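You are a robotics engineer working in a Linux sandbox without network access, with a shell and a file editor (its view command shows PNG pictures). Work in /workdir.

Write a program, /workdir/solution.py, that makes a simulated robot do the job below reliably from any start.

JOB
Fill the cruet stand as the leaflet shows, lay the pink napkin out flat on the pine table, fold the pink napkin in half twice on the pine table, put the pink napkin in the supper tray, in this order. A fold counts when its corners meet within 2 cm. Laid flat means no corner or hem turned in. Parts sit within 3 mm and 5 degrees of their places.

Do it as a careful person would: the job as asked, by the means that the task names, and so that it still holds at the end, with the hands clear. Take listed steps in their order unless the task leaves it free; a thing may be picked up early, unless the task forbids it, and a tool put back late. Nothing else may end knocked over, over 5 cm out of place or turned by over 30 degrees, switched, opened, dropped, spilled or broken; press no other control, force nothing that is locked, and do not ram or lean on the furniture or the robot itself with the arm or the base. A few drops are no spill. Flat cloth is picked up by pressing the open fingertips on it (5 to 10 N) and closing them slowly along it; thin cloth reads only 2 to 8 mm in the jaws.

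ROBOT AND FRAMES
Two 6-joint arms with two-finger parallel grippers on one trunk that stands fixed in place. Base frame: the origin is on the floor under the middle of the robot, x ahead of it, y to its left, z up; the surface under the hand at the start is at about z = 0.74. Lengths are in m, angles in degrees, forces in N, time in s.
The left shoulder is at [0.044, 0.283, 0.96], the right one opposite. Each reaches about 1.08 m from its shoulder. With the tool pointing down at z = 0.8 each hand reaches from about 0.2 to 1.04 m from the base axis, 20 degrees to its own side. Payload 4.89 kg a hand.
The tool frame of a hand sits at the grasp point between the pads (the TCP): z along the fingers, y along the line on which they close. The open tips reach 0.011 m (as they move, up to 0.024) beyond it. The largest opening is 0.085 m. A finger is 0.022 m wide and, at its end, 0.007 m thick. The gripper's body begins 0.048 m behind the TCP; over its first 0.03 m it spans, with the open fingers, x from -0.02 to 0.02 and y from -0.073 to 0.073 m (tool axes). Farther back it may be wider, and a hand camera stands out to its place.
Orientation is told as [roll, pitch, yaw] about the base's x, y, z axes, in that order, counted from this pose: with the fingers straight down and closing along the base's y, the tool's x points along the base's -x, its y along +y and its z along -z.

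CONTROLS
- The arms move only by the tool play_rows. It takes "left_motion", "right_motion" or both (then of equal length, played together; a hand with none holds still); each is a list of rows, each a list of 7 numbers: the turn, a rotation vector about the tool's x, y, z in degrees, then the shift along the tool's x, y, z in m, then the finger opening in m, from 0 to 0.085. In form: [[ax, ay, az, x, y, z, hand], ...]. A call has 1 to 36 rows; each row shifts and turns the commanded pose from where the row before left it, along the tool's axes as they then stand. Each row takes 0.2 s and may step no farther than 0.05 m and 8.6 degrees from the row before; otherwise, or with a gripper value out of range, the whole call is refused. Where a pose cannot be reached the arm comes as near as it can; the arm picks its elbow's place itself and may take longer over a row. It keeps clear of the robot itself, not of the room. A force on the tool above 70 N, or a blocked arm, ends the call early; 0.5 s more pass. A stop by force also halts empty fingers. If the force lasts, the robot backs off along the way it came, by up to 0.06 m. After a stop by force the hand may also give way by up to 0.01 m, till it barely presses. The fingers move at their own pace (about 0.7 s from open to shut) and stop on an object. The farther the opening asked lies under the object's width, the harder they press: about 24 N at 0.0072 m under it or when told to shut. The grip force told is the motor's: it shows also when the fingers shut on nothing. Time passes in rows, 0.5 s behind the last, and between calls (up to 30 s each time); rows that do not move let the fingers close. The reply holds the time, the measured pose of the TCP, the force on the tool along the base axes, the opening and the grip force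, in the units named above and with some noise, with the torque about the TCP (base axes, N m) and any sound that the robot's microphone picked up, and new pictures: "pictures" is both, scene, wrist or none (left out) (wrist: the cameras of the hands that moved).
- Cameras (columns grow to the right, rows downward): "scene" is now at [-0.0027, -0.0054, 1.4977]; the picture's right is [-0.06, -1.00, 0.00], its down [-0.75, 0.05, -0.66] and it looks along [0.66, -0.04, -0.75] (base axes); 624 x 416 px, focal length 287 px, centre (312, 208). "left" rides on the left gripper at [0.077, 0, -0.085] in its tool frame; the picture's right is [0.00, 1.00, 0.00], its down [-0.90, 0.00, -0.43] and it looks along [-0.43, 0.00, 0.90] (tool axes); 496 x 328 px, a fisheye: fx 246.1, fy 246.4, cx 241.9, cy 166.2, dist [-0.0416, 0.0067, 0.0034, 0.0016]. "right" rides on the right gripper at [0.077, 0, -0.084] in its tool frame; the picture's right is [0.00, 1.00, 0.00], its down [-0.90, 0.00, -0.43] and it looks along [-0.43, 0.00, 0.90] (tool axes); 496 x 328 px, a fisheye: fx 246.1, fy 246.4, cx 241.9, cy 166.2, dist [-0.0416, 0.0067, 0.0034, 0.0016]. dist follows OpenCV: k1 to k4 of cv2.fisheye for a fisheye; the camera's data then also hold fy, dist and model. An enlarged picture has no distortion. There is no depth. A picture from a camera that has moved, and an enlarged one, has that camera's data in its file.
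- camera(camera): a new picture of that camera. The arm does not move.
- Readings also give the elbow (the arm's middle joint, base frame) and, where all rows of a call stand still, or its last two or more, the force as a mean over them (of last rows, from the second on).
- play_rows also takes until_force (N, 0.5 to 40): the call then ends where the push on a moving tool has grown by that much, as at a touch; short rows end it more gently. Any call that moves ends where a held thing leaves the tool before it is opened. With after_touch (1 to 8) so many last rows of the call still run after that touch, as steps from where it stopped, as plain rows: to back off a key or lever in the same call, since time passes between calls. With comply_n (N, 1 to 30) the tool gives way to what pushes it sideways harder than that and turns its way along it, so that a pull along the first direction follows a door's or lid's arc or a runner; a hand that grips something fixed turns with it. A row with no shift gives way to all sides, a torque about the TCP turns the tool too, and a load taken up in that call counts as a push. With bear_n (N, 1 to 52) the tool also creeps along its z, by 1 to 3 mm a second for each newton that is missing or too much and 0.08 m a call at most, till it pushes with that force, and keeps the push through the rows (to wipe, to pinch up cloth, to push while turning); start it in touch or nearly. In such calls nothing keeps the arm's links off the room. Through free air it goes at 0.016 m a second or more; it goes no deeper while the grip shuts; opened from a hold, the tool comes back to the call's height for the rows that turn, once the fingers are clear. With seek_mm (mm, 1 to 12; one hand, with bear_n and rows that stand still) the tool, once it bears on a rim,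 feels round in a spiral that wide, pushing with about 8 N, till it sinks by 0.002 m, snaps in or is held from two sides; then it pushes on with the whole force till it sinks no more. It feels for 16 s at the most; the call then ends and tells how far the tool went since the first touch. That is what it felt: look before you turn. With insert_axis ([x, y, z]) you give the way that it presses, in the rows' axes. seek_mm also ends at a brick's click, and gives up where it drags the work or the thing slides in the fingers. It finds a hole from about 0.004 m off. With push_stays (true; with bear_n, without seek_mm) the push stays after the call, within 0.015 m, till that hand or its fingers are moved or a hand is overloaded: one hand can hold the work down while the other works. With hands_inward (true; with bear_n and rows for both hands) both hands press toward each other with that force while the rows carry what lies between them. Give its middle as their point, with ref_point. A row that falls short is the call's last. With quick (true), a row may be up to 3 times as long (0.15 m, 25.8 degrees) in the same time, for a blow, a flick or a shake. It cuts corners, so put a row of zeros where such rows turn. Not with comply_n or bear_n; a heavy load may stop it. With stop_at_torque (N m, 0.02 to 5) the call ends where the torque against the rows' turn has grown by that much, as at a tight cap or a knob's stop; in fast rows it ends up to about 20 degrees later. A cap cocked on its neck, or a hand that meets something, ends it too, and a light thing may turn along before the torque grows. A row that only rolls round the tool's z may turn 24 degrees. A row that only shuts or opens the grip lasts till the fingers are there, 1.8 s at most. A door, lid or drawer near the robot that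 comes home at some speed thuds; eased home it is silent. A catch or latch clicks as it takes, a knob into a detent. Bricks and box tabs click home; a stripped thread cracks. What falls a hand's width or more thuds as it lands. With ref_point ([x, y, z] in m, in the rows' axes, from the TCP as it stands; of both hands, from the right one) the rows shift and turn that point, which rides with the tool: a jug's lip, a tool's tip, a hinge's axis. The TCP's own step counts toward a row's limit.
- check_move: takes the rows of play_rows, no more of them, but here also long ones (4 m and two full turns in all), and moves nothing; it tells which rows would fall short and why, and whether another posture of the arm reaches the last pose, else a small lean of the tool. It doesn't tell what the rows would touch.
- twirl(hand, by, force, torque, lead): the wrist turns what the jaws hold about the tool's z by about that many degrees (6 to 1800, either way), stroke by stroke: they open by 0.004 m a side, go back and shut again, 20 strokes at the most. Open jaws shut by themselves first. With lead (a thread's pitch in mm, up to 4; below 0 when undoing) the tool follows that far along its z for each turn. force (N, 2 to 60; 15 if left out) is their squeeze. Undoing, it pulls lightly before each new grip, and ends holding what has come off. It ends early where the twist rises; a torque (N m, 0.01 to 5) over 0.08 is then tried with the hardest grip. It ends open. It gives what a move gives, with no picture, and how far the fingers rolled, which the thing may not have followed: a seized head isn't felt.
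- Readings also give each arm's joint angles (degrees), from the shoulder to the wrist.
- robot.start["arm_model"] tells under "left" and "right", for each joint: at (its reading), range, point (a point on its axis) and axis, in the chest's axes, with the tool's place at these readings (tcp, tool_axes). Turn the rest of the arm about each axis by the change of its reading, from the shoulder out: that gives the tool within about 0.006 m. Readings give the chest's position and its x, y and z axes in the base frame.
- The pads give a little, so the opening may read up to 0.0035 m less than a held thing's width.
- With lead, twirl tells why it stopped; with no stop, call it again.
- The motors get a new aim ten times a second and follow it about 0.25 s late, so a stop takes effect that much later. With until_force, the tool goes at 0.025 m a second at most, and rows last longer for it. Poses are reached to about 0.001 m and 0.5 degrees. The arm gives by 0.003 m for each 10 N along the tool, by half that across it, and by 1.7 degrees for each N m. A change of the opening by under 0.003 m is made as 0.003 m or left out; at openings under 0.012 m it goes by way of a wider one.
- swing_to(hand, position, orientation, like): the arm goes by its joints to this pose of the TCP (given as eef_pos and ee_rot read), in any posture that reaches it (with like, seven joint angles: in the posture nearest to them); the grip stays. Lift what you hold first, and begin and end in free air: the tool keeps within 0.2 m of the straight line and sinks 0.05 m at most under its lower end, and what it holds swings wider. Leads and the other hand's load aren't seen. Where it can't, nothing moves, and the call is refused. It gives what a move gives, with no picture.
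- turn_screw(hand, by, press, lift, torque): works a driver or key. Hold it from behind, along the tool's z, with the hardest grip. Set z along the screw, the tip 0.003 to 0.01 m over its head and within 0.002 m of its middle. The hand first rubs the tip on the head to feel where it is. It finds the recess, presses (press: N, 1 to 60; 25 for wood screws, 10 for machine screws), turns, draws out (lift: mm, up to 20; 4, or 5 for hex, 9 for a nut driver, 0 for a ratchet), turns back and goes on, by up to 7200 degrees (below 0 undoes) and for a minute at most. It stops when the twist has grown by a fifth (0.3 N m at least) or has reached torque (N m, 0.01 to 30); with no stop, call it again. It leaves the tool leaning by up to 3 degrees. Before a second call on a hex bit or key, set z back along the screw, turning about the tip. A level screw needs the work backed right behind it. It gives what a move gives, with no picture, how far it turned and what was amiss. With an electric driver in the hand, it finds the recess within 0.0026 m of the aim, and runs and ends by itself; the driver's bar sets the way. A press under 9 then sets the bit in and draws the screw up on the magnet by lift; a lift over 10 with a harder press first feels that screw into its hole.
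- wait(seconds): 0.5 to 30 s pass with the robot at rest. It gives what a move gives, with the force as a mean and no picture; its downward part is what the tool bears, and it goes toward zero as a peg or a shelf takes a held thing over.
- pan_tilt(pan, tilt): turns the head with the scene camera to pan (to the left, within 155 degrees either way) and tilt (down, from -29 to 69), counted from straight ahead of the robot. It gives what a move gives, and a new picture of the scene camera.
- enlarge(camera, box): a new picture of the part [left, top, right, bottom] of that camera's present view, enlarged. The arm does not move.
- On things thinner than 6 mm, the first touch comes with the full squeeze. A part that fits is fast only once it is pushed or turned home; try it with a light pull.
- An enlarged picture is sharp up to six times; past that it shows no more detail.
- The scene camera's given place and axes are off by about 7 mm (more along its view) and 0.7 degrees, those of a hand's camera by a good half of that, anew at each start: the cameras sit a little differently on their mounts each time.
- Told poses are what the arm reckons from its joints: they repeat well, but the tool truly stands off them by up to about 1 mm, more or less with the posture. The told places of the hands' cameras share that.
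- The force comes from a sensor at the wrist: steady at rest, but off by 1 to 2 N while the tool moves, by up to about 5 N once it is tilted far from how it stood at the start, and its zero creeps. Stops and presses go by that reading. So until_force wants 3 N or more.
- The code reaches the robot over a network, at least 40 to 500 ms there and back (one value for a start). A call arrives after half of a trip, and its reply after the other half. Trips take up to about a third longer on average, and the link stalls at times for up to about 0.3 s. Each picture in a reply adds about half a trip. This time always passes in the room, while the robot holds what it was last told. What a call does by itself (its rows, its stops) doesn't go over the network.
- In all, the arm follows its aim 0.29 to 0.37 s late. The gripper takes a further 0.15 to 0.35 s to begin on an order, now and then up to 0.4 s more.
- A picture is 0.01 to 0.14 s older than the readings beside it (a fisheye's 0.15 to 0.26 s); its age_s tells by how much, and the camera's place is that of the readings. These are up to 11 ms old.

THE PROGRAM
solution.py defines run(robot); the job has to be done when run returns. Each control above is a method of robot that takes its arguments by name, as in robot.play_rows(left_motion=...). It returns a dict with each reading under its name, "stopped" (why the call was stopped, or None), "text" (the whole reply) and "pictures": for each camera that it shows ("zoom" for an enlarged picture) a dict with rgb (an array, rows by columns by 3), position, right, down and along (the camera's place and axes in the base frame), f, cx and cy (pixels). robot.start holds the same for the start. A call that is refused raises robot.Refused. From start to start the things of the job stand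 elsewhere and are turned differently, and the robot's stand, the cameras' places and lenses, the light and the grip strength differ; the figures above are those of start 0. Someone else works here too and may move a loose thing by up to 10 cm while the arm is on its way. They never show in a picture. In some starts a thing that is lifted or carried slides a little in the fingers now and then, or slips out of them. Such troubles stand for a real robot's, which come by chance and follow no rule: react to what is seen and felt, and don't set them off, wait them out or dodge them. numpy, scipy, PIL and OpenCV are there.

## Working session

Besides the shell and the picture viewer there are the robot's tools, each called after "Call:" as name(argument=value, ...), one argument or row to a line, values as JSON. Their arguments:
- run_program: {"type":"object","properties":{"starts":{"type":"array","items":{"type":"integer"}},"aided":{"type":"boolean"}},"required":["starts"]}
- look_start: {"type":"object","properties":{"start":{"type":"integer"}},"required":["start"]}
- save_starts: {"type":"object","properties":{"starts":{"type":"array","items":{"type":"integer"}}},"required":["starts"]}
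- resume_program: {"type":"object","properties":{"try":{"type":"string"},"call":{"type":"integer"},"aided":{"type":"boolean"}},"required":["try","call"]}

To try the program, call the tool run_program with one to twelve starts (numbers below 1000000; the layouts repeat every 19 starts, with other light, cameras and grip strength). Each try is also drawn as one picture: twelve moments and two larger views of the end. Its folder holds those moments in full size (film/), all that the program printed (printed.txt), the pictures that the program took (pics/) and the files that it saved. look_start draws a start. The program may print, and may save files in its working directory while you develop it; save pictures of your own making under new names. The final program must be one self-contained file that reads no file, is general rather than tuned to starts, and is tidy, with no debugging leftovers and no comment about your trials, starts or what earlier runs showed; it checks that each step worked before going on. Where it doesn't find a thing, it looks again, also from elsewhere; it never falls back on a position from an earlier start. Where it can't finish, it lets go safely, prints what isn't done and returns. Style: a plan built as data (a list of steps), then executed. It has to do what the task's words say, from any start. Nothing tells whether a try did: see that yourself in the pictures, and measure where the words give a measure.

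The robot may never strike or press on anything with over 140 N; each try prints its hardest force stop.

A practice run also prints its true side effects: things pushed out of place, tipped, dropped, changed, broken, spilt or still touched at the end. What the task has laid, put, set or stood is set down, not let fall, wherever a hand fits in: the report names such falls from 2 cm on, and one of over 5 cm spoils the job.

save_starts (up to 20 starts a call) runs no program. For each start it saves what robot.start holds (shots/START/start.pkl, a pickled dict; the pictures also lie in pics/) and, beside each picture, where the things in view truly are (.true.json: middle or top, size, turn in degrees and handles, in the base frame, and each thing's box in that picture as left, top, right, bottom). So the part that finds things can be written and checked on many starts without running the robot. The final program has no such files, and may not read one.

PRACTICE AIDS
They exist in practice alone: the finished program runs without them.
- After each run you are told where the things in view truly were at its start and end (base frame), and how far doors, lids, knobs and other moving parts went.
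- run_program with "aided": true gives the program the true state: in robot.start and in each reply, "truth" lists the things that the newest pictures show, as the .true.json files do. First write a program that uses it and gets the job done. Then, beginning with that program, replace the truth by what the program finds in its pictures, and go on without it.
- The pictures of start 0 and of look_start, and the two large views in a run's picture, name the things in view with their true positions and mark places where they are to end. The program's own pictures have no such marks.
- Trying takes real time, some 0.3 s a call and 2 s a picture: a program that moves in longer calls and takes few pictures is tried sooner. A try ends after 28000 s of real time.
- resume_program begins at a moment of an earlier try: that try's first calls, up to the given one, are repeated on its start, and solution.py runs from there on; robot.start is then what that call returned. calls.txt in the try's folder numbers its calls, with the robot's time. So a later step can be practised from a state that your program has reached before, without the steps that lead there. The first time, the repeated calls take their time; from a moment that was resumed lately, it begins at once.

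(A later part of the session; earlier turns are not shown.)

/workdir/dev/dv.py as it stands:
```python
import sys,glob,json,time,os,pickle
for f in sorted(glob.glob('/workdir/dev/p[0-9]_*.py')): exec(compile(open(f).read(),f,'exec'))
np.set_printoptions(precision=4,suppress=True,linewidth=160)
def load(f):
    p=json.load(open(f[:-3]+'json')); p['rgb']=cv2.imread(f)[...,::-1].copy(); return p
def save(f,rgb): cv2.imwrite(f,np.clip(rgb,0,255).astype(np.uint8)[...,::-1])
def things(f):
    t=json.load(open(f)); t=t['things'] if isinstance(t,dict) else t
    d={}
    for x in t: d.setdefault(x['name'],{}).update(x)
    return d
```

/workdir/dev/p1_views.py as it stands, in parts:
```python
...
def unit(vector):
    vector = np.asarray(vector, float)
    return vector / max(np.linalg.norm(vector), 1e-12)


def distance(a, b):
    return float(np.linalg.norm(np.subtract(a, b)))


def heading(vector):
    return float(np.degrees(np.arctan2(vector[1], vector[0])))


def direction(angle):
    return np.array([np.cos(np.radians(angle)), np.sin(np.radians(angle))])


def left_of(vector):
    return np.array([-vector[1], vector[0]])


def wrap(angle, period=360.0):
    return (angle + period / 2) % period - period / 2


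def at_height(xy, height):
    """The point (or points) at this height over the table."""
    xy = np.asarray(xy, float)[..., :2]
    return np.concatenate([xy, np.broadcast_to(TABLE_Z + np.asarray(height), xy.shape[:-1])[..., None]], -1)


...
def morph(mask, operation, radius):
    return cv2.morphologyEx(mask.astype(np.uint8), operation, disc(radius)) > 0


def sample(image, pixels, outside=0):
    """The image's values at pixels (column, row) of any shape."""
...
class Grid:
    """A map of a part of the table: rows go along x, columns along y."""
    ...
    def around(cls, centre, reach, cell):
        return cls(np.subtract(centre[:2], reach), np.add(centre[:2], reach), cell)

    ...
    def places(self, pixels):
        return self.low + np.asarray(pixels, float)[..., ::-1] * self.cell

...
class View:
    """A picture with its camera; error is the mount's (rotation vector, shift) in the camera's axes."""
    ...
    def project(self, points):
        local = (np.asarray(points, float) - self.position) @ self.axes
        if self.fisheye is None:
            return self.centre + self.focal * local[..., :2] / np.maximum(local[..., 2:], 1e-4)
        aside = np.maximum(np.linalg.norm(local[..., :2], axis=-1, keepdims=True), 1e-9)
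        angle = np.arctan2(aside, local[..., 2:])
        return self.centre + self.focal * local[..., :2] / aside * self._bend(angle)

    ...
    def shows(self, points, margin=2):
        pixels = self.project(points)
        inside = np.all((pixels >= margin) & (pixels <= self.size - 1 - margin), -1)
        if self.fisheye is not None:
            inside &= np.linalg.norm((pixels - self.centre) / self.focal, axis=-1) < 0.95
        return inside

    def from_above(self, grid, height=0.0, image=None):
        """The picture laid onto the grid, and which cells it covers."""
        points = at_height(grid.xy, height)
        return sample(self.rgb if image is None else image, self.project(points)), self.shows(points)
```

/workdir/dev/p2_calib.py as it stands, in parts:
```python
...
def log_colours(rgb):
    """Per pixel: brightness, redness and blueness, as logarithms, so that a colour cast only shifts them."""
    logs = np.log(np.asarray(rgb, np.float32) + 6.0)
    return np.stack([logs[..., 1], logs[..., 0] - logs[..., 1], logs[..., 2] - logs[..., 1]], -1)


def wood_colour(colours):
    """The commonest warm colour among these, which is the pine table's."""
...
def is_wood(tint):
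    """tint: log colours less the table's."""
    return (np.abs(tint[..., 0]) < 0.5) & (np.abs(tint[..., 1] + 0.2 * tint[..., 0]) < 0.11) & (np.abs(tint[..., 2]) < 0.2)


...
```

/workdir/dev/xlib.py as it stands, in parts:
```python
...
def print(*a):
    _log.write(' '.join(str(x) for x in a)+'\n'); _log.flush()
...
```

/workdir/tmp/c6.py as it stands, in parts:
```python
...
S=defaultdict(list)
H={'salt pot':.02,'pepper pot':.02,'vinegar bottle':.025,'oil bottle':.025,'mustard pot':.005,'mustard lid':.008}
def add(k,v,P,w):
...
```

View /workdir/tmp/a.png

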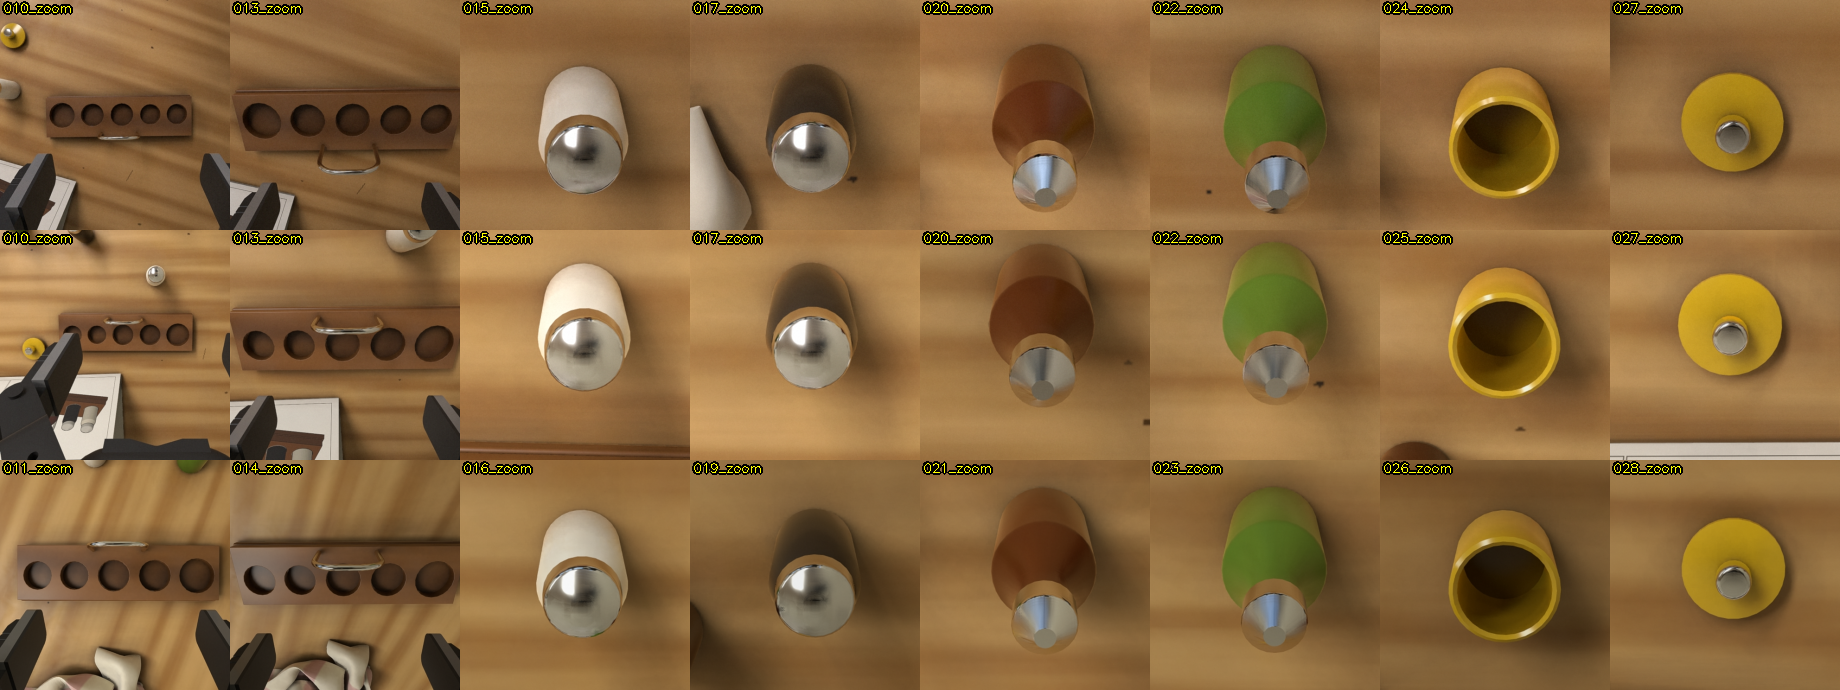

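View /workdir/tmp/b.png

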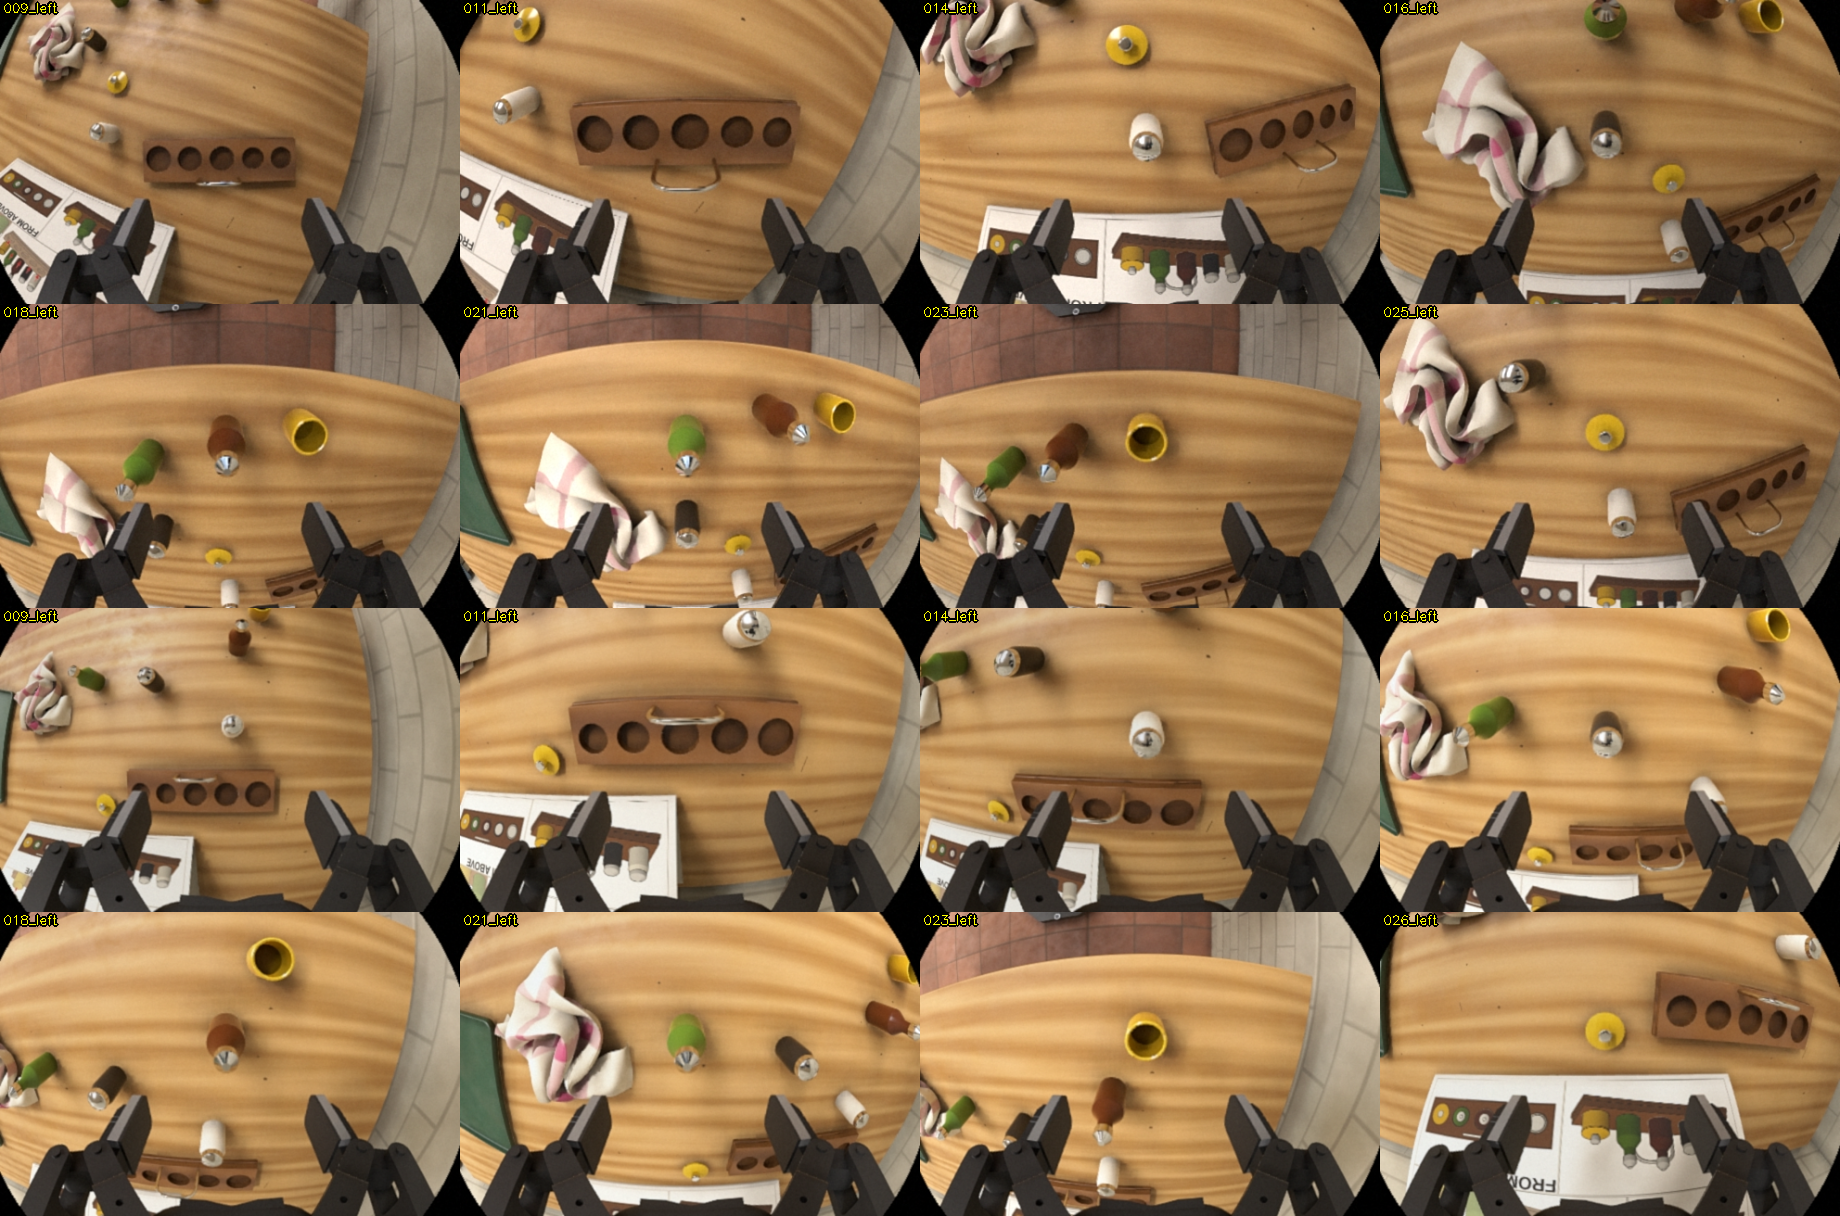

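```bash
cd /workdir; cat runs/006_start1/pics/{006_scene,007_zoom,014_left,015_zoom}.json | tr -d ' \n'; echo; cat > dev/p4_find.py <<'E'


# ---------------------------------------------------------------- what the things look like

# Tints: log colours less those of the pine table.
PALETTE = {
    "wood": [(0.0, 0.0, 0.0), (-0.25, 0.07, -0.02), (0.2, -0.05, 0.06), (-0.4, -0.01, -0.08)],
    "walnut": [(-0.45, 0.09, 0.07), (-0.7, 0.13, 0.07), (-1.05, 0.13, 0.01), (-0.35, 0.0, 0.14)],
    "white": [(0.48, -0.22, 0.39), (0.1, -0.19, 0.35), (0.55, -0.27, 0.5), (-0.25, -0.16, 0.3)],
    "pink": [(0.2, -0.02, 0.48), (-0.15, 0.08, 0.48), (-0.4, 0.42, 0.75)],
    "black": [(-1.03, -0.07, 0.19), (-1.4, -0.12, 0.25), (-0.8, -0.05, 0.13)],
    "brown": [(-1.0, 0.33, -0.2), (-0.75, 0.27, -0.15), (-1.3, 0.4, -0.1)],
    "green": [(-0.18, -0.46, -0.56), (-0.43, -0.36, -0.59), (-0.2, -0.3, -0.35)],
    "yellow": [(0.08, -0.02, -1.0), (0.12, -0.05, -0.65), (-0.5, 0.04, -0.95), (-0.94, 0.08, -0.7), (0.0, 0.02, -0.42)],
    "tray": [(-0.46, -0.52, 0.22), (-0.9, -0.5, 0.22), (-0.3, -0.42, 0.3)],
}
TINT_SPREAD = np.array([0.25, 0.06, 0.09], np.float32)

# profile: (radius, height) up the side; rims: (radius, height, degrees seen on either side of the front);
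# tips: how high over the part's foot the fingertips take it; held: its width there.
Shape = namedtuple("Shape", "profile rims tips held")
SHAKER = Shape([(0.016, 0.0), (0.016, 0.048), (0.0135, 0.054), (0.0124, 0.067)],
               [(0.016, 0.0, 75), (0.0135, 0.0536, 70), (0.0124, 0.061, 180)], 0.026, 0.032)
BOTTLE = Shape([(0.018, 0.0), (0.018, 0.049), (0.0095, 0.068), (0.0092, 0.098)],
               [(0.018, 0.0, 75), (0.018, 0.049, 110), (0.0095, 0.080, 60), (0.0092, 0.090, 180)], 0.066, 0.019)
POT = Shape([(0.02, 0.0), (0.02, 0.0415)], [(0.02, 0.0, 70), (0.02, 0.0415, 180), (0.017, 0.0415, 180)], 0.018, 0.04)
LID = Shape([(0.021, 0.006), (0.021, 0.009), (0.007, 0.012), (0.007, 0.026)],
            [(0.021, 0.008, 180), (0.007, 0.024, 180)], 0.0135, 0.014)

# hole: along the stand from its middle, left to right with the handle at the back, as on the leaflet;
# seat: the height of the part's foot there.
Part = namedtuple("Part", "shape colour hole seat")
STAND_TOP, HOLE_FLOOR = 0.02, 0.008
PARTS = {
    "salt pot": Part(SHAKER, "white", -0.098, HOLE_FLOOR),
    "pepper pot": Part(SHAKER, "black", -0.053, HOLE_FLOOR),
    "vinegar bottle": Part(BOTTLE, "brown", -0.005, HOLE_FLOOR),
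    "oil bottle": Part(BOTTLE, "green", 0.045, HOLE_FLOOR),
    "mustard pot": Part(POT, "yellow", 0.096, HOLE_FLOOR),
    "mustard lid": Part(LID, "yellow", 0.096, HOLE_FLOOR + 0.036),
}
STAND_HALF, HOLE_ROW, HOLE_PLAY = np.array([0.123, 0.034]), -0.0035, 0.001
HANDLE_ROW, HANDLE_HALF, HANDLE_TOP = 0.027, 0.031, 0.078
TRAY_HALF, TRAY_FLOOR, TRAY_RIM = np.array([0.15, 0.12]), 0.004, 0.018
LEAFLET_HALF, LEAFLET_TOP, LEAFLET_LEAN = 0.21, 0.27, 0.35


class Frame(namedtuple("Frame", "centre yaw")):
    """A place and a turn on the table."""

    def to_base(self, local):
        along = direction(self.yaw)
        return self.centre + np.asarray(local) @ np.array([along, left_of(along)])

    def to_local(self, xy):
        along = direction(self.yaw)
        return (np.asarray(xy)[..., :2] - self.centre) @ np.column_stack([along, left_of(along)])

    def corners(self, half):
        return self.to_base(np.array([[1, 1], [-1, 1], [-1, -1], [1, -1]]) * half)


def colour_shares(view, wood=None):
    """For each colour of the palette, how surely each pixel has it."""
    colours = log_colours(cv2.GaussianBlur(view.rgb, (0, 0), 0.8))
    tint = (colours - (wood_colour(colours[::5, ::5]) if wood is None else wood)) / TINT_SPREAD
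    misfit = {name: np.min([np.sum((tint - np.float32(entry / TINT_SPREAD)) ** 2, -1) for entry in entries], 0)
              for name, entries in PALETTE.items()}
    least = np.min(list(misfit.values()), 0)
    weights = {name: np.exp((least - value) / 2) for name, value in misfit.items()}
    total = sum(weights.values())
    return {name: weight / total for name, weight in weights.items()}


class Sight:
    """Several pictures of the table, sorted by colour."""

    def __init__(self, views, wood=None):
        self.views = views
        self.shares = [colour_shares(view, wood) for view in views]

    def map(self, grid, colours, height=0.0):
        total, count = np.zeros(grid.shape, np.float32), np.zeros(grid.shape, np.float32)
        for view, shares in zip(self.views, self.shares):
            share, seen = view.from_above(grid, height, sum(shares[colour] for colour in colours))
            total += share * seen
            count += seen
        return total / np.maximum(count, 1)


# ---------------------------------------------------------------- finding the things

def find_table(view):
    """The corners of the pine table's top, or None."""
    grid = Grid((0.2, -1.0), (1.5, 1.0), 0.005)
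    rgb, seen = view.from_above(grid)
    colours = log_colours(rgb)
    middle = seen & (np.abs(grid.xy - [0.75, 0.0]) < [0.25, 0.5]).all(-1)
    wood = morph(seen & is_wood(colours - wood_colour(colours[middle])), cv2.MORPH_CLOSE, 2)
    labels, count = ndimage.label(morph(wood, cv2.MORPH_OPEN, 7))
    sizes = np.bincount(labels.ravel(), minlength=count + 1)[1:] * grid.cell ** 2
    if sizes.sum() < 0.3:
        return None
    top = np.isin(labels, 1 + np.flatnonzero(sizes > 0.03))
    return cv2.boxPoints(cv2.minAreaRect(grid.xy[top].astype(np.float32))).astype(float)


def match_boxes(grid, boxes, yaws):
    """The frame in which boxes, each (map, weight, low corner, high corner), have the highest weighted mean."""
    reach = int(max(np.linalg.norm(np.abs([low, high]).max(0)) for _, _, low, high in boxes) / grid.cell) + 1
    offsets = (np.moveaxis(np.indices((2 * reach + 1,) * 2), 0, -1) - reach) * grid.cell
    best = (-np.inf, None)
    for yaw in yaws:
        local = Frame(np.zeros(2), yaw).to_local(offsets)
        score = 0
        for share, weight, low, high in boxes:
            kernel = np.all((local >= low) & (local <= high), -1).astype(np.float32)
            score = score + weight * cv2.filter2D(share, -1, kernel / kernel.sum(), borderType=cv2.BORDER_CONSTANT)
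        cell = np.unravel_index(np.argmax(score), grid.shape)
        if score[cell] > best[0]:
            best = (float(score[cell]), Frame(grid.xy[cell], float(yaw)))
    return best


def match_rectangle(grid, share, half, border):
    """The rectangle that is filled with this colour and has none of it in a border round it."""
    ratio = np.prod(half) / (np.prod(half + border) - np.prod(half))
    boxes = [(share, 1 + ratio, -half, half), (share, -1 - ratio, -half - border, half + border)]
    return match_boxes(grid, boxes, np.arange(0, 180, 3))


def find_tray(sight, grid):
    score, frame = match_rectangle(grid, sight.map(grid, ["tray"], 0.01), TRAY_HALF, 0.03)
    return frame if score > 0.3 else None


def find_leaflet(sight, grid):
    """The frame of the leaflet's foot, with its second axis pointing behind it."""
    paper, wood = sight.map(grid, ["white"]), sight.map(grid, ["wood"])
    boxes = [(paper, 1.0, (-LEAFLET_HALF, 0.0), (LEAFLET_HALF, 0.025)),
             (wood, 0.5, (-LEAFLET_HALF, -0.02), (LEAFLET_HALF, 0.0))]
    score, frame = match_boxes(grid, boxes, np.arange(-130, -49, 2))
    return frame if score > 0.95 else None


def part_probes(shape):
    """Points on a part's coloured side and points just off it: (towards the camera, sideways, up)."""
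    (radius, low), (_, high) = shape.profile[:2]

    def arc(size, height, angles):
        return [(*(size * direction(angle)), height) for angle in angles]

    front, all_round = np.linspace(-60, 60, 5), np.arange(0, 360, 30)
    if shape is LID:
        return np.array(arc(0.017, high, all_round)), np.array(arc(0.026, high, all_round))
    levels = np.linspace(low + 0.003, high - 0.003, 5)
    on = [point for level in levels for point in arc(radius - 0.001, level, front)]
    off = arc(radius + 0.005, low, front) + [point for level in levels for point in arc(radius + 0.005, level, (-90, 90))]
    if shape is POT:
        on, off = on + arc(radius - 0.002, high, all_round), off + arc(radius + 0.005, high, front + 180)
    return np.array(on), np.array(off)


def facing(view, centres, offsets):
    """Offsets (towards the camera, sideways, up) from each of these places on the table, as points."""
    towards = view.position[:2] - centres
    towards = (towards / np.linalg.norm(towards, axis=-1, keepdims=True))[:, None]
    xy = centres[:, None] + offsets[:, :1] * towards + offsets[:, 1:2] * towards[..., ::-1] * [-1, 1]
    return at_height(xy, offsets[:, 2])


def find_part(sight, name, places):
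    """The one of these places where the part stands on the table, or None."""
    part = PARTS[name]
    on, off = part_probes(part.shape)
    best = (0.6, None)
    for view, shares in zip(sight.views, sight.shares):
        share = shares[part.colour]
        probe = facing(view, places, on[2:3])[:, 0]
        likely = places[view.shows(probe) & (sample(share, view.project(probe)) > 0.3)]
        if len(likely):
            score = (sample(share, view.project(facing(view, likely, on))).mean(1)
                     - sample(share, view.project(facing(view, likely, off)), 1).mean(1))
            if score.max() > best[0]:
                best = (float(score.max()), likely[score > score.max() - 0.03].mean(0))
                best = (best[0], best[1] if distance(best[1], likely[score.argmax()]) < 0.005 else likely[score.argmax()])
    return best


# ---------------------------------------------------------------- fitting outlines to edges

def ring(centre, radius, angles):
    """Points of a level circle, and its tangents."""
    spokes = np.column_stack([direction(np.asarray(angles, float)).T, np.zeros(len(angles))])
    return centre + radius * spokes, np.cross([0, 0, 1], spokes)


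def line(start, end, count):
    return np.linspace(start, end, count), np.tile(unit(np.subtract(end, start)), (count, 1))


def joined(pieces):
    return tuple(np.vstack(column) for column in zip(*pieces))


def part_outline(shape, foot, view, lean=np.eye(3)):
    """The edges that the view shows of a part with its foot at this point."""
    eye = lean.T @ (view.position - foot)
    front = heading(eye)
    pieces = [ring([0, 0, height], radius, front + np.linspace(-half, half, 30, endpoint=half < 180))
              for radius, height, half in shape.rims]
    (radius, low), (_, high) = shape.profile[:2]
    if shape is not LID:
        aside = np.degrees(np.arccos(min(radius / np.linalg.norm(eye[:2]), 1.0)))
        for angle in (front - aside, front + aside):
            side = radius * direction(angle)
            pieces.append(line([*side, low + 0.004], [*side, high - 0.004], 12))
    points, tangents = joined(pieces)
    return foot + points @ lean.T, tangents @ lean.T


def part_solids(shape, foot, lean=np.eye(3)):
    """The part as convex sets of points, a little oversize."""
    rings = [ring([0, 0, height], radius + 0.002, np.arange(0, 360, 30))[0] for radius, height in shape.profile]
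    return [foot + np.vstack(pair) @ lean.T for pair in zip(rings, rings[1:])]


def hole_of(stand, name):
    return stand.to_base([PARTS[name].hole, HOLE_ROW])


def stand_outline(stand):
    pieces = [ring(at_height(hole_of(stand, name), STAND_TOP), part.shape.profile[0][0] + HOLE_PLAY, np.arange(0, 360, 9))
              for name, part in PARTS.items() if part.shape is not LID]
    corners = at_height(stand.corners(STAND_HALF), STAND_TOP)
    pieces += [line(a + 0.06 * (b - a), b - 0.06 * (b - a), int(distance(a, b) / 0.008))
               for a, b in zip(corners, np.roll(corners, 1, 0))]
    return joined(pieces)


def covered_by(view, solids):
    """The pixels that these convex sets of points cover."""
    mask = np.zeros(view.rgb.shape[:2], np.uint8)
    for solid in solids:
        pixels = np.clip(view.project(solid), -5000, 5000).astype(np.float32)
        cv2.fillConvexPoly(mask, np.round(cv2.convexHull(pixels)).astype(np.int32), 1)
    return mask.astype(np.float32)


class Edges:
    """The colour edges of a picture, without those that the given solids hide."""

    def __init__(self, view, solids=()):
        self.view = view
        colours = cv2.GaussianBlur(log_colours(view.rgb), (0, 0), 1.2)
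        self.slopes = [np.ascontiguousarray(slope) for slope in np.gradient(colours, axis=(1, 0))]
        self.hidden = covered_by(view, solids)

    def across(self, points, tangents):
        """The outline's pixels, its normals in the picture, and which of them can be seen."""
        pixels = self.view.project(points)
        along = self.view.project(points + 1e-4 * tangents) - pixels
        normals = along[..., ::-1] * [1, -1] / np.maximum(np.linalg.norm(along, axis=-1, keepdims=True), 1e-9)
        return pixels, normals, self.view.shows(points, 5) & (sample(self.hidden, pixels) < 0.5)

    def strength(self, pixels, normals):
        return np.linalg.norm(sum(sample(slope, pixels) * normals[..., i:i + 1] for i, slope in enumerate(self.slopes)), axis=-1)

    def best_shift(self, outline, shifts):
        """The one of these shifts that lays the outline on the strongest edges."""
        points, tangents = outline
        _, normals, seen = self.across(points, tangents)
        if not seen.any():
            return np.zeros(3)
        strength = self.strength(self.view.project(points[seen] + shifts[:, None]), normals[seen])
        return shifts[np.argmax(np.sqrt(np.minimum(strength, 0.08)).mean(1))]

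    def fit(self, outline, start, freedom):
        """Draw outline(values) onto the nearest edges. Returns the values and the share that then lies on edges."""
        values = start = np.asarray(start, float)
        scale = self.view.focal[0] / distance(self.view.position, outline(start)[0].mean(0))
        for reach in (0.003, 0.002, 0.0012, 0.001):
            pixels, normals, seen = self.across(*outline(values))
            if seen.sum() < 20:
                return start, 0.0
            steps = np.arange(-1, 1.001, 0.05) * max(reach * scale, 2.5)
            strength = self.strength(pixels[:, None] + steps[:, None] * normals[:, None], normals[:, None])
            peak = strength.argmax(1)
            target = pixels + steps[peak, None] * normals
            weight = seen * (peak > 0) * (peak < len(steps) - 1) * np.clip(strength.max(1) / 0.04, 0, 1)
            noise = max(0.0003 * scale, 0.5)

            def misfit(trial):
                off = np.sum((self.view.project(outline(trial)[0]) - target) * normals, 1) / noise
                return np.concatenate([weight * off / np.sqrt(1 + np.abs(off)), 2 * (trial - start) / freedom])

            values = least_squares(misfit, values, x_scale=freedom, max_nfev=8).x
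        off = np.abs(np.sum((self.view.project(outline(values)[0]) - target) * normals, 1))
        return values, float(np.mean(((off < 2 * noise) & (weight > 0.3))[seen]))


def shifts_within(reach, step):
    offsets = Grid.around((0, 0), reach, step).xy.reshape(-1, 2)
    return np.column_stack([offsets, np.zeros(len(offsets))])


def fit_part(edges, shape, foot, reach):
    """The foot of an upright part within reach of this one, and the share of its outline that is seen."""
    foot = foot + edges.best_shift(part_outline(shape, foot, edges.view), shifts_within(reach, 0.0007))
    xy, support = edges.fit(lambda xy: part_outline(shape, np.append(xy, foot[2]), edges.view), foot[:2], np.full(2, 0.003))
    return np.append(xy, foot[2]), support


def fit_stand(edges, stand, reach):
    centre = stand.centre + edges.best_shift(stand_outline(stand), shifts_within(reach, 0.001))[:2]
    values, support = edges.fit(lambda values: stand_outline(Frame(values[:2], values[2])),
                                [*centre, stand.yaw], np.array([0.004, 0.004, 3.0]))
    return Frame(values[:2], float(values[2])), support


def find_stand(sight, grid, solids=()):
    """The stand's frame, its way round told by the sizes of its holes; or None."""
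    score, rough = match_rectangle(grid, sight.map(grid, ["walnut"], 0.015), STAND_HALF, 0.015)
    if score < 0.25:
        return None
    corners = at_height(rough.corners(STAND_HALF), STAND_TOP)
    edges = Edges(max(sight.views, key=lambda view: view.shows(corners).sum()), solids)
    fits = [fit_stand(edges, Frame(rough.centre, rough.yaw + turn + slant), 0.01) for turn in (0, 180) for slant in (-2, 0, 2)]
    stand, support = max(fits, key=lambda fit: fit[1])
    return stand, support, score, [round(f[1],2) for f in fits]
E
cat > tmp/c8.py <<'E'
exec(open('dev/dv.py').read())
names=list(PARTS)
for s in (1,6,7,8,10,16):
    d=f'runs/006_start{s}'; T=things(d+'/truth.json'); e=pickle.load(open(d+'/err.pkl','rb')); Z=sorted(glob.glob(d+'/pics/*zoom.png'))
    t=time.time()
    raw=View(load(sorted(glob.glob(d+'/pics/*scene.png'))[-1]),e['scene']); tb=find_table(raw); top=T['pine table']['top']
    print(s,'table',tb.min(0)-(np.array(top[:2])-[.34,.64]),tb.max(0)-(np.array(top[:2])+[.34,.64]))
    grid=Grid(tb.min(0),tb.max(0),0.004); S=Sight([View(load(f),e['scene']) for f in Z[:2]])
    tr=find_tray(S,grid); print(' tray',tr, T['supper tray']['centre'],T['supper tray']['yaw']); print(' leaflet',find_leaflet(Sight([raw]),grid))
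    r=find_stand(S,grid); st=T['cruet stand']; print(' stand',(r[0].centre-st['centre'][:2])*1e3,wrap(r[0].yaw-st['yaw']),r[1:])
    pl=Grid(tb.min(0),tb.max(0),0.002).xy.reshape(-1,2)
    for i,n in enumerate(names):
        sc,xy=find_part(S,n,pl); c=np.array(T[n]['centre'][:2])
        E=Edges(View(load(Z[4+i]),e['left'])); f,sup=fit_part(E,PARTS[n].shape,at_height(c+[0.006,-0.005],0),0.012)
        f2,sup2=fit_part(E,PARTS[n].shape,at_height(c+[0.0,0.035],0),0.012)
        print('  ',n,round(sc,2),None if xy is None else np.round((xy-c)*1e3,1),'wrist',np.round((f[:2]-c)*1e3,1),round(sup,2),'false',round(sup2,2))
    for k in (2,3):
        f,sup=fit_stand(Edges(View(load(Z[k]),e['left'])),r[0],0.004); print('   stand wrist',np.round((f.centre-st['centre'][:2])*1e3,1),round(wrap(f.yaw-st['yaw']),2),round(sup,2))
    print(time.time()-t)
E
python3 tmp/c8.py
```

```text
{"position":[0.0007,-0.0012,1.4973],"right":[-0.014,-0.9999,0.0],"down":[-0.7371,0.0104,-0.6757],"along":[0.6757,-0.0094,-0.7372],"f":324.2,"cx":312.0,"cy":208.0,"age_s":0.117}{"position":[0.0008,-0.0012,1.4973],"right":[-0.014,-0.9999,0.0],"down":[-0.7371,0.0103,-0.6757],"along":[0.6756,-0.0095,-0.7372],"f":954.2,"cx":600.5,"cy":215.4,"age_s":0.117}{"position":[0.7428,0.2003,0.9849],"right":[0.0018,1.0,0.0014],"down":[0.9045,-0.0022,0.4265],"along":[0.4265,0.0004,-0.9045],"f":246.1,"cx":241.9,"cy":166.2,"fy":246.4,"dist":[-0.0416,0.0067,0.0034,0.0016],"model":"fisheye","age_s":0.234}{"position":[0.7428,0.2003,0.9849],"right":[0.0017,1.0,0.0012],"down":[0.9045,-0.002,0.4265],"along":[0.4265,0.0004,-0.9045],"f":1298.9,"cx":252.8,"cy":377.1,"age_s":0.224}
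1 table [-0.035 -0.01 ] [ 0.005 -0.   ]
 tray Frame(centre=array([ 0.637, -0.382]), yaw=3.0) [0.634, -0.378, 0.749] -89.0
 leaflet Frame(centre=array([0.941, 0.146]), yaw=-90.0)
 stand [-1.6405 -4.1518] 0.4883002418835076 (0.9746376811594203, 0.37227353079374437, [0.4, 0.39, 0.4, 0.97, 0.97, 0.97])
   salt pot 1.0 [ 1.6 -2.9] wrist [-0.2  1.2] 0.96 false 0.36
   pepper pot 0.79 [ 2.  -2.4] wrist [-0.7  0.8] 0.93 false 0.24
   vinegar bottle 0.92 [ 5. -1.] wrist [-0.3  1.4] 0.94 false 0.3
   oil bottle 1.0 [ 2. -2.] wrist [-0.2  1.6] 0.99 false 0.38
   mustard pot 0.97 [ 0.7 -1.7] wrist [-0.3  1.2] 0.96 false 0.3
   mustard lid 0.91 [-2. -3.] wrist [-0.6  0.6] 0.98 false 0.37
   stand wrist [-0.8  0.6] 0.52 0.86
   stand wrist [-0.8  0.6] 0.48 0.91
2.9048240184783936
6 table [-0.035 -0.005] [0.01  0.005]
 tray Frame(centre=array([ 0.631, -0.289]), yaw=24.0) [0.627, -0.288, 0.749] -67.0
 leaflet Frame(centre=array([0.903, 0.335]), yaw=-90.0)
 stand [ 12.1426 -13.9594] 179.83199672667564 (0.3622641509433962, 0.32355605315330416, [0.26, 0.29, 0.36, 0.34, 0.28, 0.35])
   salt pot 1.0 [3. 2.] wrist [1.  0.3] 0.95 false 0.19
   pepper pot 0.83 [3.3 2.7] wrist [0.5 0.8] 0.89 false 0.17
   vinegar bottle 0.97 [3. 1.] wrist [1.  0.8] 0.95 false 0.21
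   oil bottle 1.0 [3. 3.] wrist [0.3 0.9] 0.98 false 0.25
   mustard pot 0.96 [2. 2.] wrist [1.1 1.4] 0.96 false 0.26
   mustard lid 0.91 [-2.  0.] wrist [-0.   1.3] 1.0 false 0.25
   stand wrist [  7.9 -17.2] -179.58 0.14
   stand wrist [  9.4 -13.3] 179.59 0.14
3.1298394203186035
7 table [-0.0457 -0.0125] [0.0112 0.0123]
 tray Frame(centre=array([ 0.7923, -0.4025]), yaw=3.0) [0.787, -0.4, 0.749] -89.0
 leaflet Frame(centre=array([0.9763, 0.0695]), yaw=-94.0)
 stand [-0.6841  1.0474] -0.3094808503534523 (0.9637681159420289, 0.37493715334770283, [0.32, 0.3, 0.33, 0.96, 0.96, 0.96])
   salt pot 0.99 [1.1 2.1] wrist [-0.3  0. ] 0.98 false 0.19
   pepper pot 0.76 [2.3 3. ] wrist [-1.   0.1] 0.98 false 0.1
   vinegar bottle 0.99 [0.3 1.5] wrist [-1.4  0.8] 0.98 false 0.22
   oil bottle 1.0 [1.  3.2] wrist [-1.2 -0. ] 0.97 false 0.23
   mustard pot 1.0 [-0.7  0.5] wrist [-1.2  0.4] 0.96 false 0.26
   mustard lid 0.92 [-1.3  0.2] wrist [-0.9 -0.2] 0.98 false 0.22
   stand wrist [-0.6  0.4] -0.23 0.87
   stand wrist [-0.3 -0.1] -0.23 0.9
2.8503506183624268
8 table [-0.056  -0.0184] [0.0171 0.0092]
 tray Frame(centre=array([ 0.74  , -0.3844]), yaw=162.0) [0.732, -0.38, 0.749] -107.0
 leaflet Frame(centre=array([0.944 , 0.0196]), yaw=-90.0)
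 stand [-0.365  -1.1495] 0.624447313873219 (0.9130434782608695, 0.4126506774924521, [0.91, 0.91, 0.91, 0.32, 0.22, 0.29])
   salt pot 0.99 [ 2.  -0.4] wrist [0.1 0.5] 0.96 false 0.22
   pepper pot 0.76 [4.  1.6] wrist [-0.6  0.4] 0.96 false 0.19
   vinegar bottle 0.97 [ 3.  -0.4] wrist [ 0.1 -0.2] 0.97 false 0.2
   oil bottle 1.0 [ 4.  -0.4] wrist [-0.2  0.6] 0.99 false 0.3
   mustard pot 0.99 [ 1.  -0.4] wrist [0.4 0.5] 0.96 false 0.2
   mustard lid 0.92 [ 0.  -1.4] wrist [-0.2 -0.6] 1.0 false 0.15
   stand wrist [-0.8 -0.9] 0.68 0.87
   stand wrist [-1.1 -0.5] 0.63 0.86
2.828401565551758
10 table [-0.0509 -0.0128] [0.0122 0.0089]
 tray Frame(centre=array([ 0.7391, -0.3708]), yaw=21.0) [0.736, -0.369, 0.749] -69.0
 leaflet Frame(centre=array([0.8911, 0.1692]), yaw=-92.0)
 stand [-0.0905  0.3625] 0.12164587093502632 (0.9637681159420289, 0.39756767361663115, [0.29, 0.27, 0.31, 0.96, 0.96, 0.96])
   salt pot 0.99 [2.1 1.5] wrist [-0.1  0.3] 0.97 false 0.33
   pepper pot 0.81 [3.8 2.5] wrist [0.1 0.1] 0.94 false 0.3
   vinegar bottle 0.93 [5.1 1.2] wrist [0.2 0.4] 0.97 false 0.23
   oil bottle 1.0 [3.5 1. ] wrist [0.3 0.6] 0.97 false 0.29
   mustard pot 0.99 [1.1 0.2] wrist [-0.  -0.1] 0.96 false 0.37
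   mustard lid 0.98 [2.1 0.2] wrist [0.6 0.5] 0.97 false 0.3
   stand wrist [ 0.8 -0.2] 0.18 0.85
   stand wrist [ 0.2 -0.5] 0.12 0.9
3.060194969177246
16 table [-0.051  -0.0135] [0.013  0.0115]
 tray Frame(centre=array([ 0.755 , -0.4435]), yaw=159.0) [0.749, -0.44, 0.749] -110.0
 leaflet Frame(centre=array([0.895 , 0.1245]), yaw=-94.0)
 stand [-0.963   0.2898] 0.15567172919733707 (0.967391304347826, 0.3670907888301582, [0.96, 0.97, 0.96, 0.39, 0.36, 0.41])
   salt pot 0.99 [2.7 0.8] wrist [1.  0.7] 0.97 false 0.19
   pepper pot 0.86 [4.  3.5] wrist [0.5 1.6] 0.98 false 0.24
   vinegar bottle 0.94 [1.7 0.8] wrist [0.8 1. ] 0.97 false 0.24
   oil bottle 1.0 [3.4 1.3] wrist [0.6 1. ] 0.99 false 0.26
   mustard pot 0.99 [1.7 0.8] wrist [-0.3  1.1] 0.95 false 0.25
   mustard lid 0.9 [-1.   0.5] wrist [0.8 1.4] 1.0 false 0.21
   stand wrist [-0.1  0.5] 0.13 0.76
   stand wrist [0.2 0.5] 0.06 0.78
3.04761004447937
```

```bash
cd /workdir; cat > tmp/c9.py <<'E'
exec(open('dev/dv.py').read())
COL=dict(wood=(200,160,90),walnut=(120,60,30),white=(255,255,255),pink=(255,100,200),black=(0,0,0),brown=(200,0,0),green=(0,200,0),yellow=(255,255,0),tray=(0,90,90))
def paint(v,wood=None):
    sh=colour_shares(v,wood); return sum(sh[k][...,None]*np.array(COL[k]) for k in sh)
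if __name__=='__main__':
  ims=[]
  for s in (1,6,7,8,10,16):
    d=f'runs/006_start{s}'; Z=sorted(glob.glob(d+'/pics/*zoom.png')); ims.append(paint(View(load(Z[0]))))
  save('tmp/a.png',np.vstack([np.hstack(ims[:3]),np.hstack(ims[3:])]))
E
python3 tmp/c9.py
```

```text
(no output)
```

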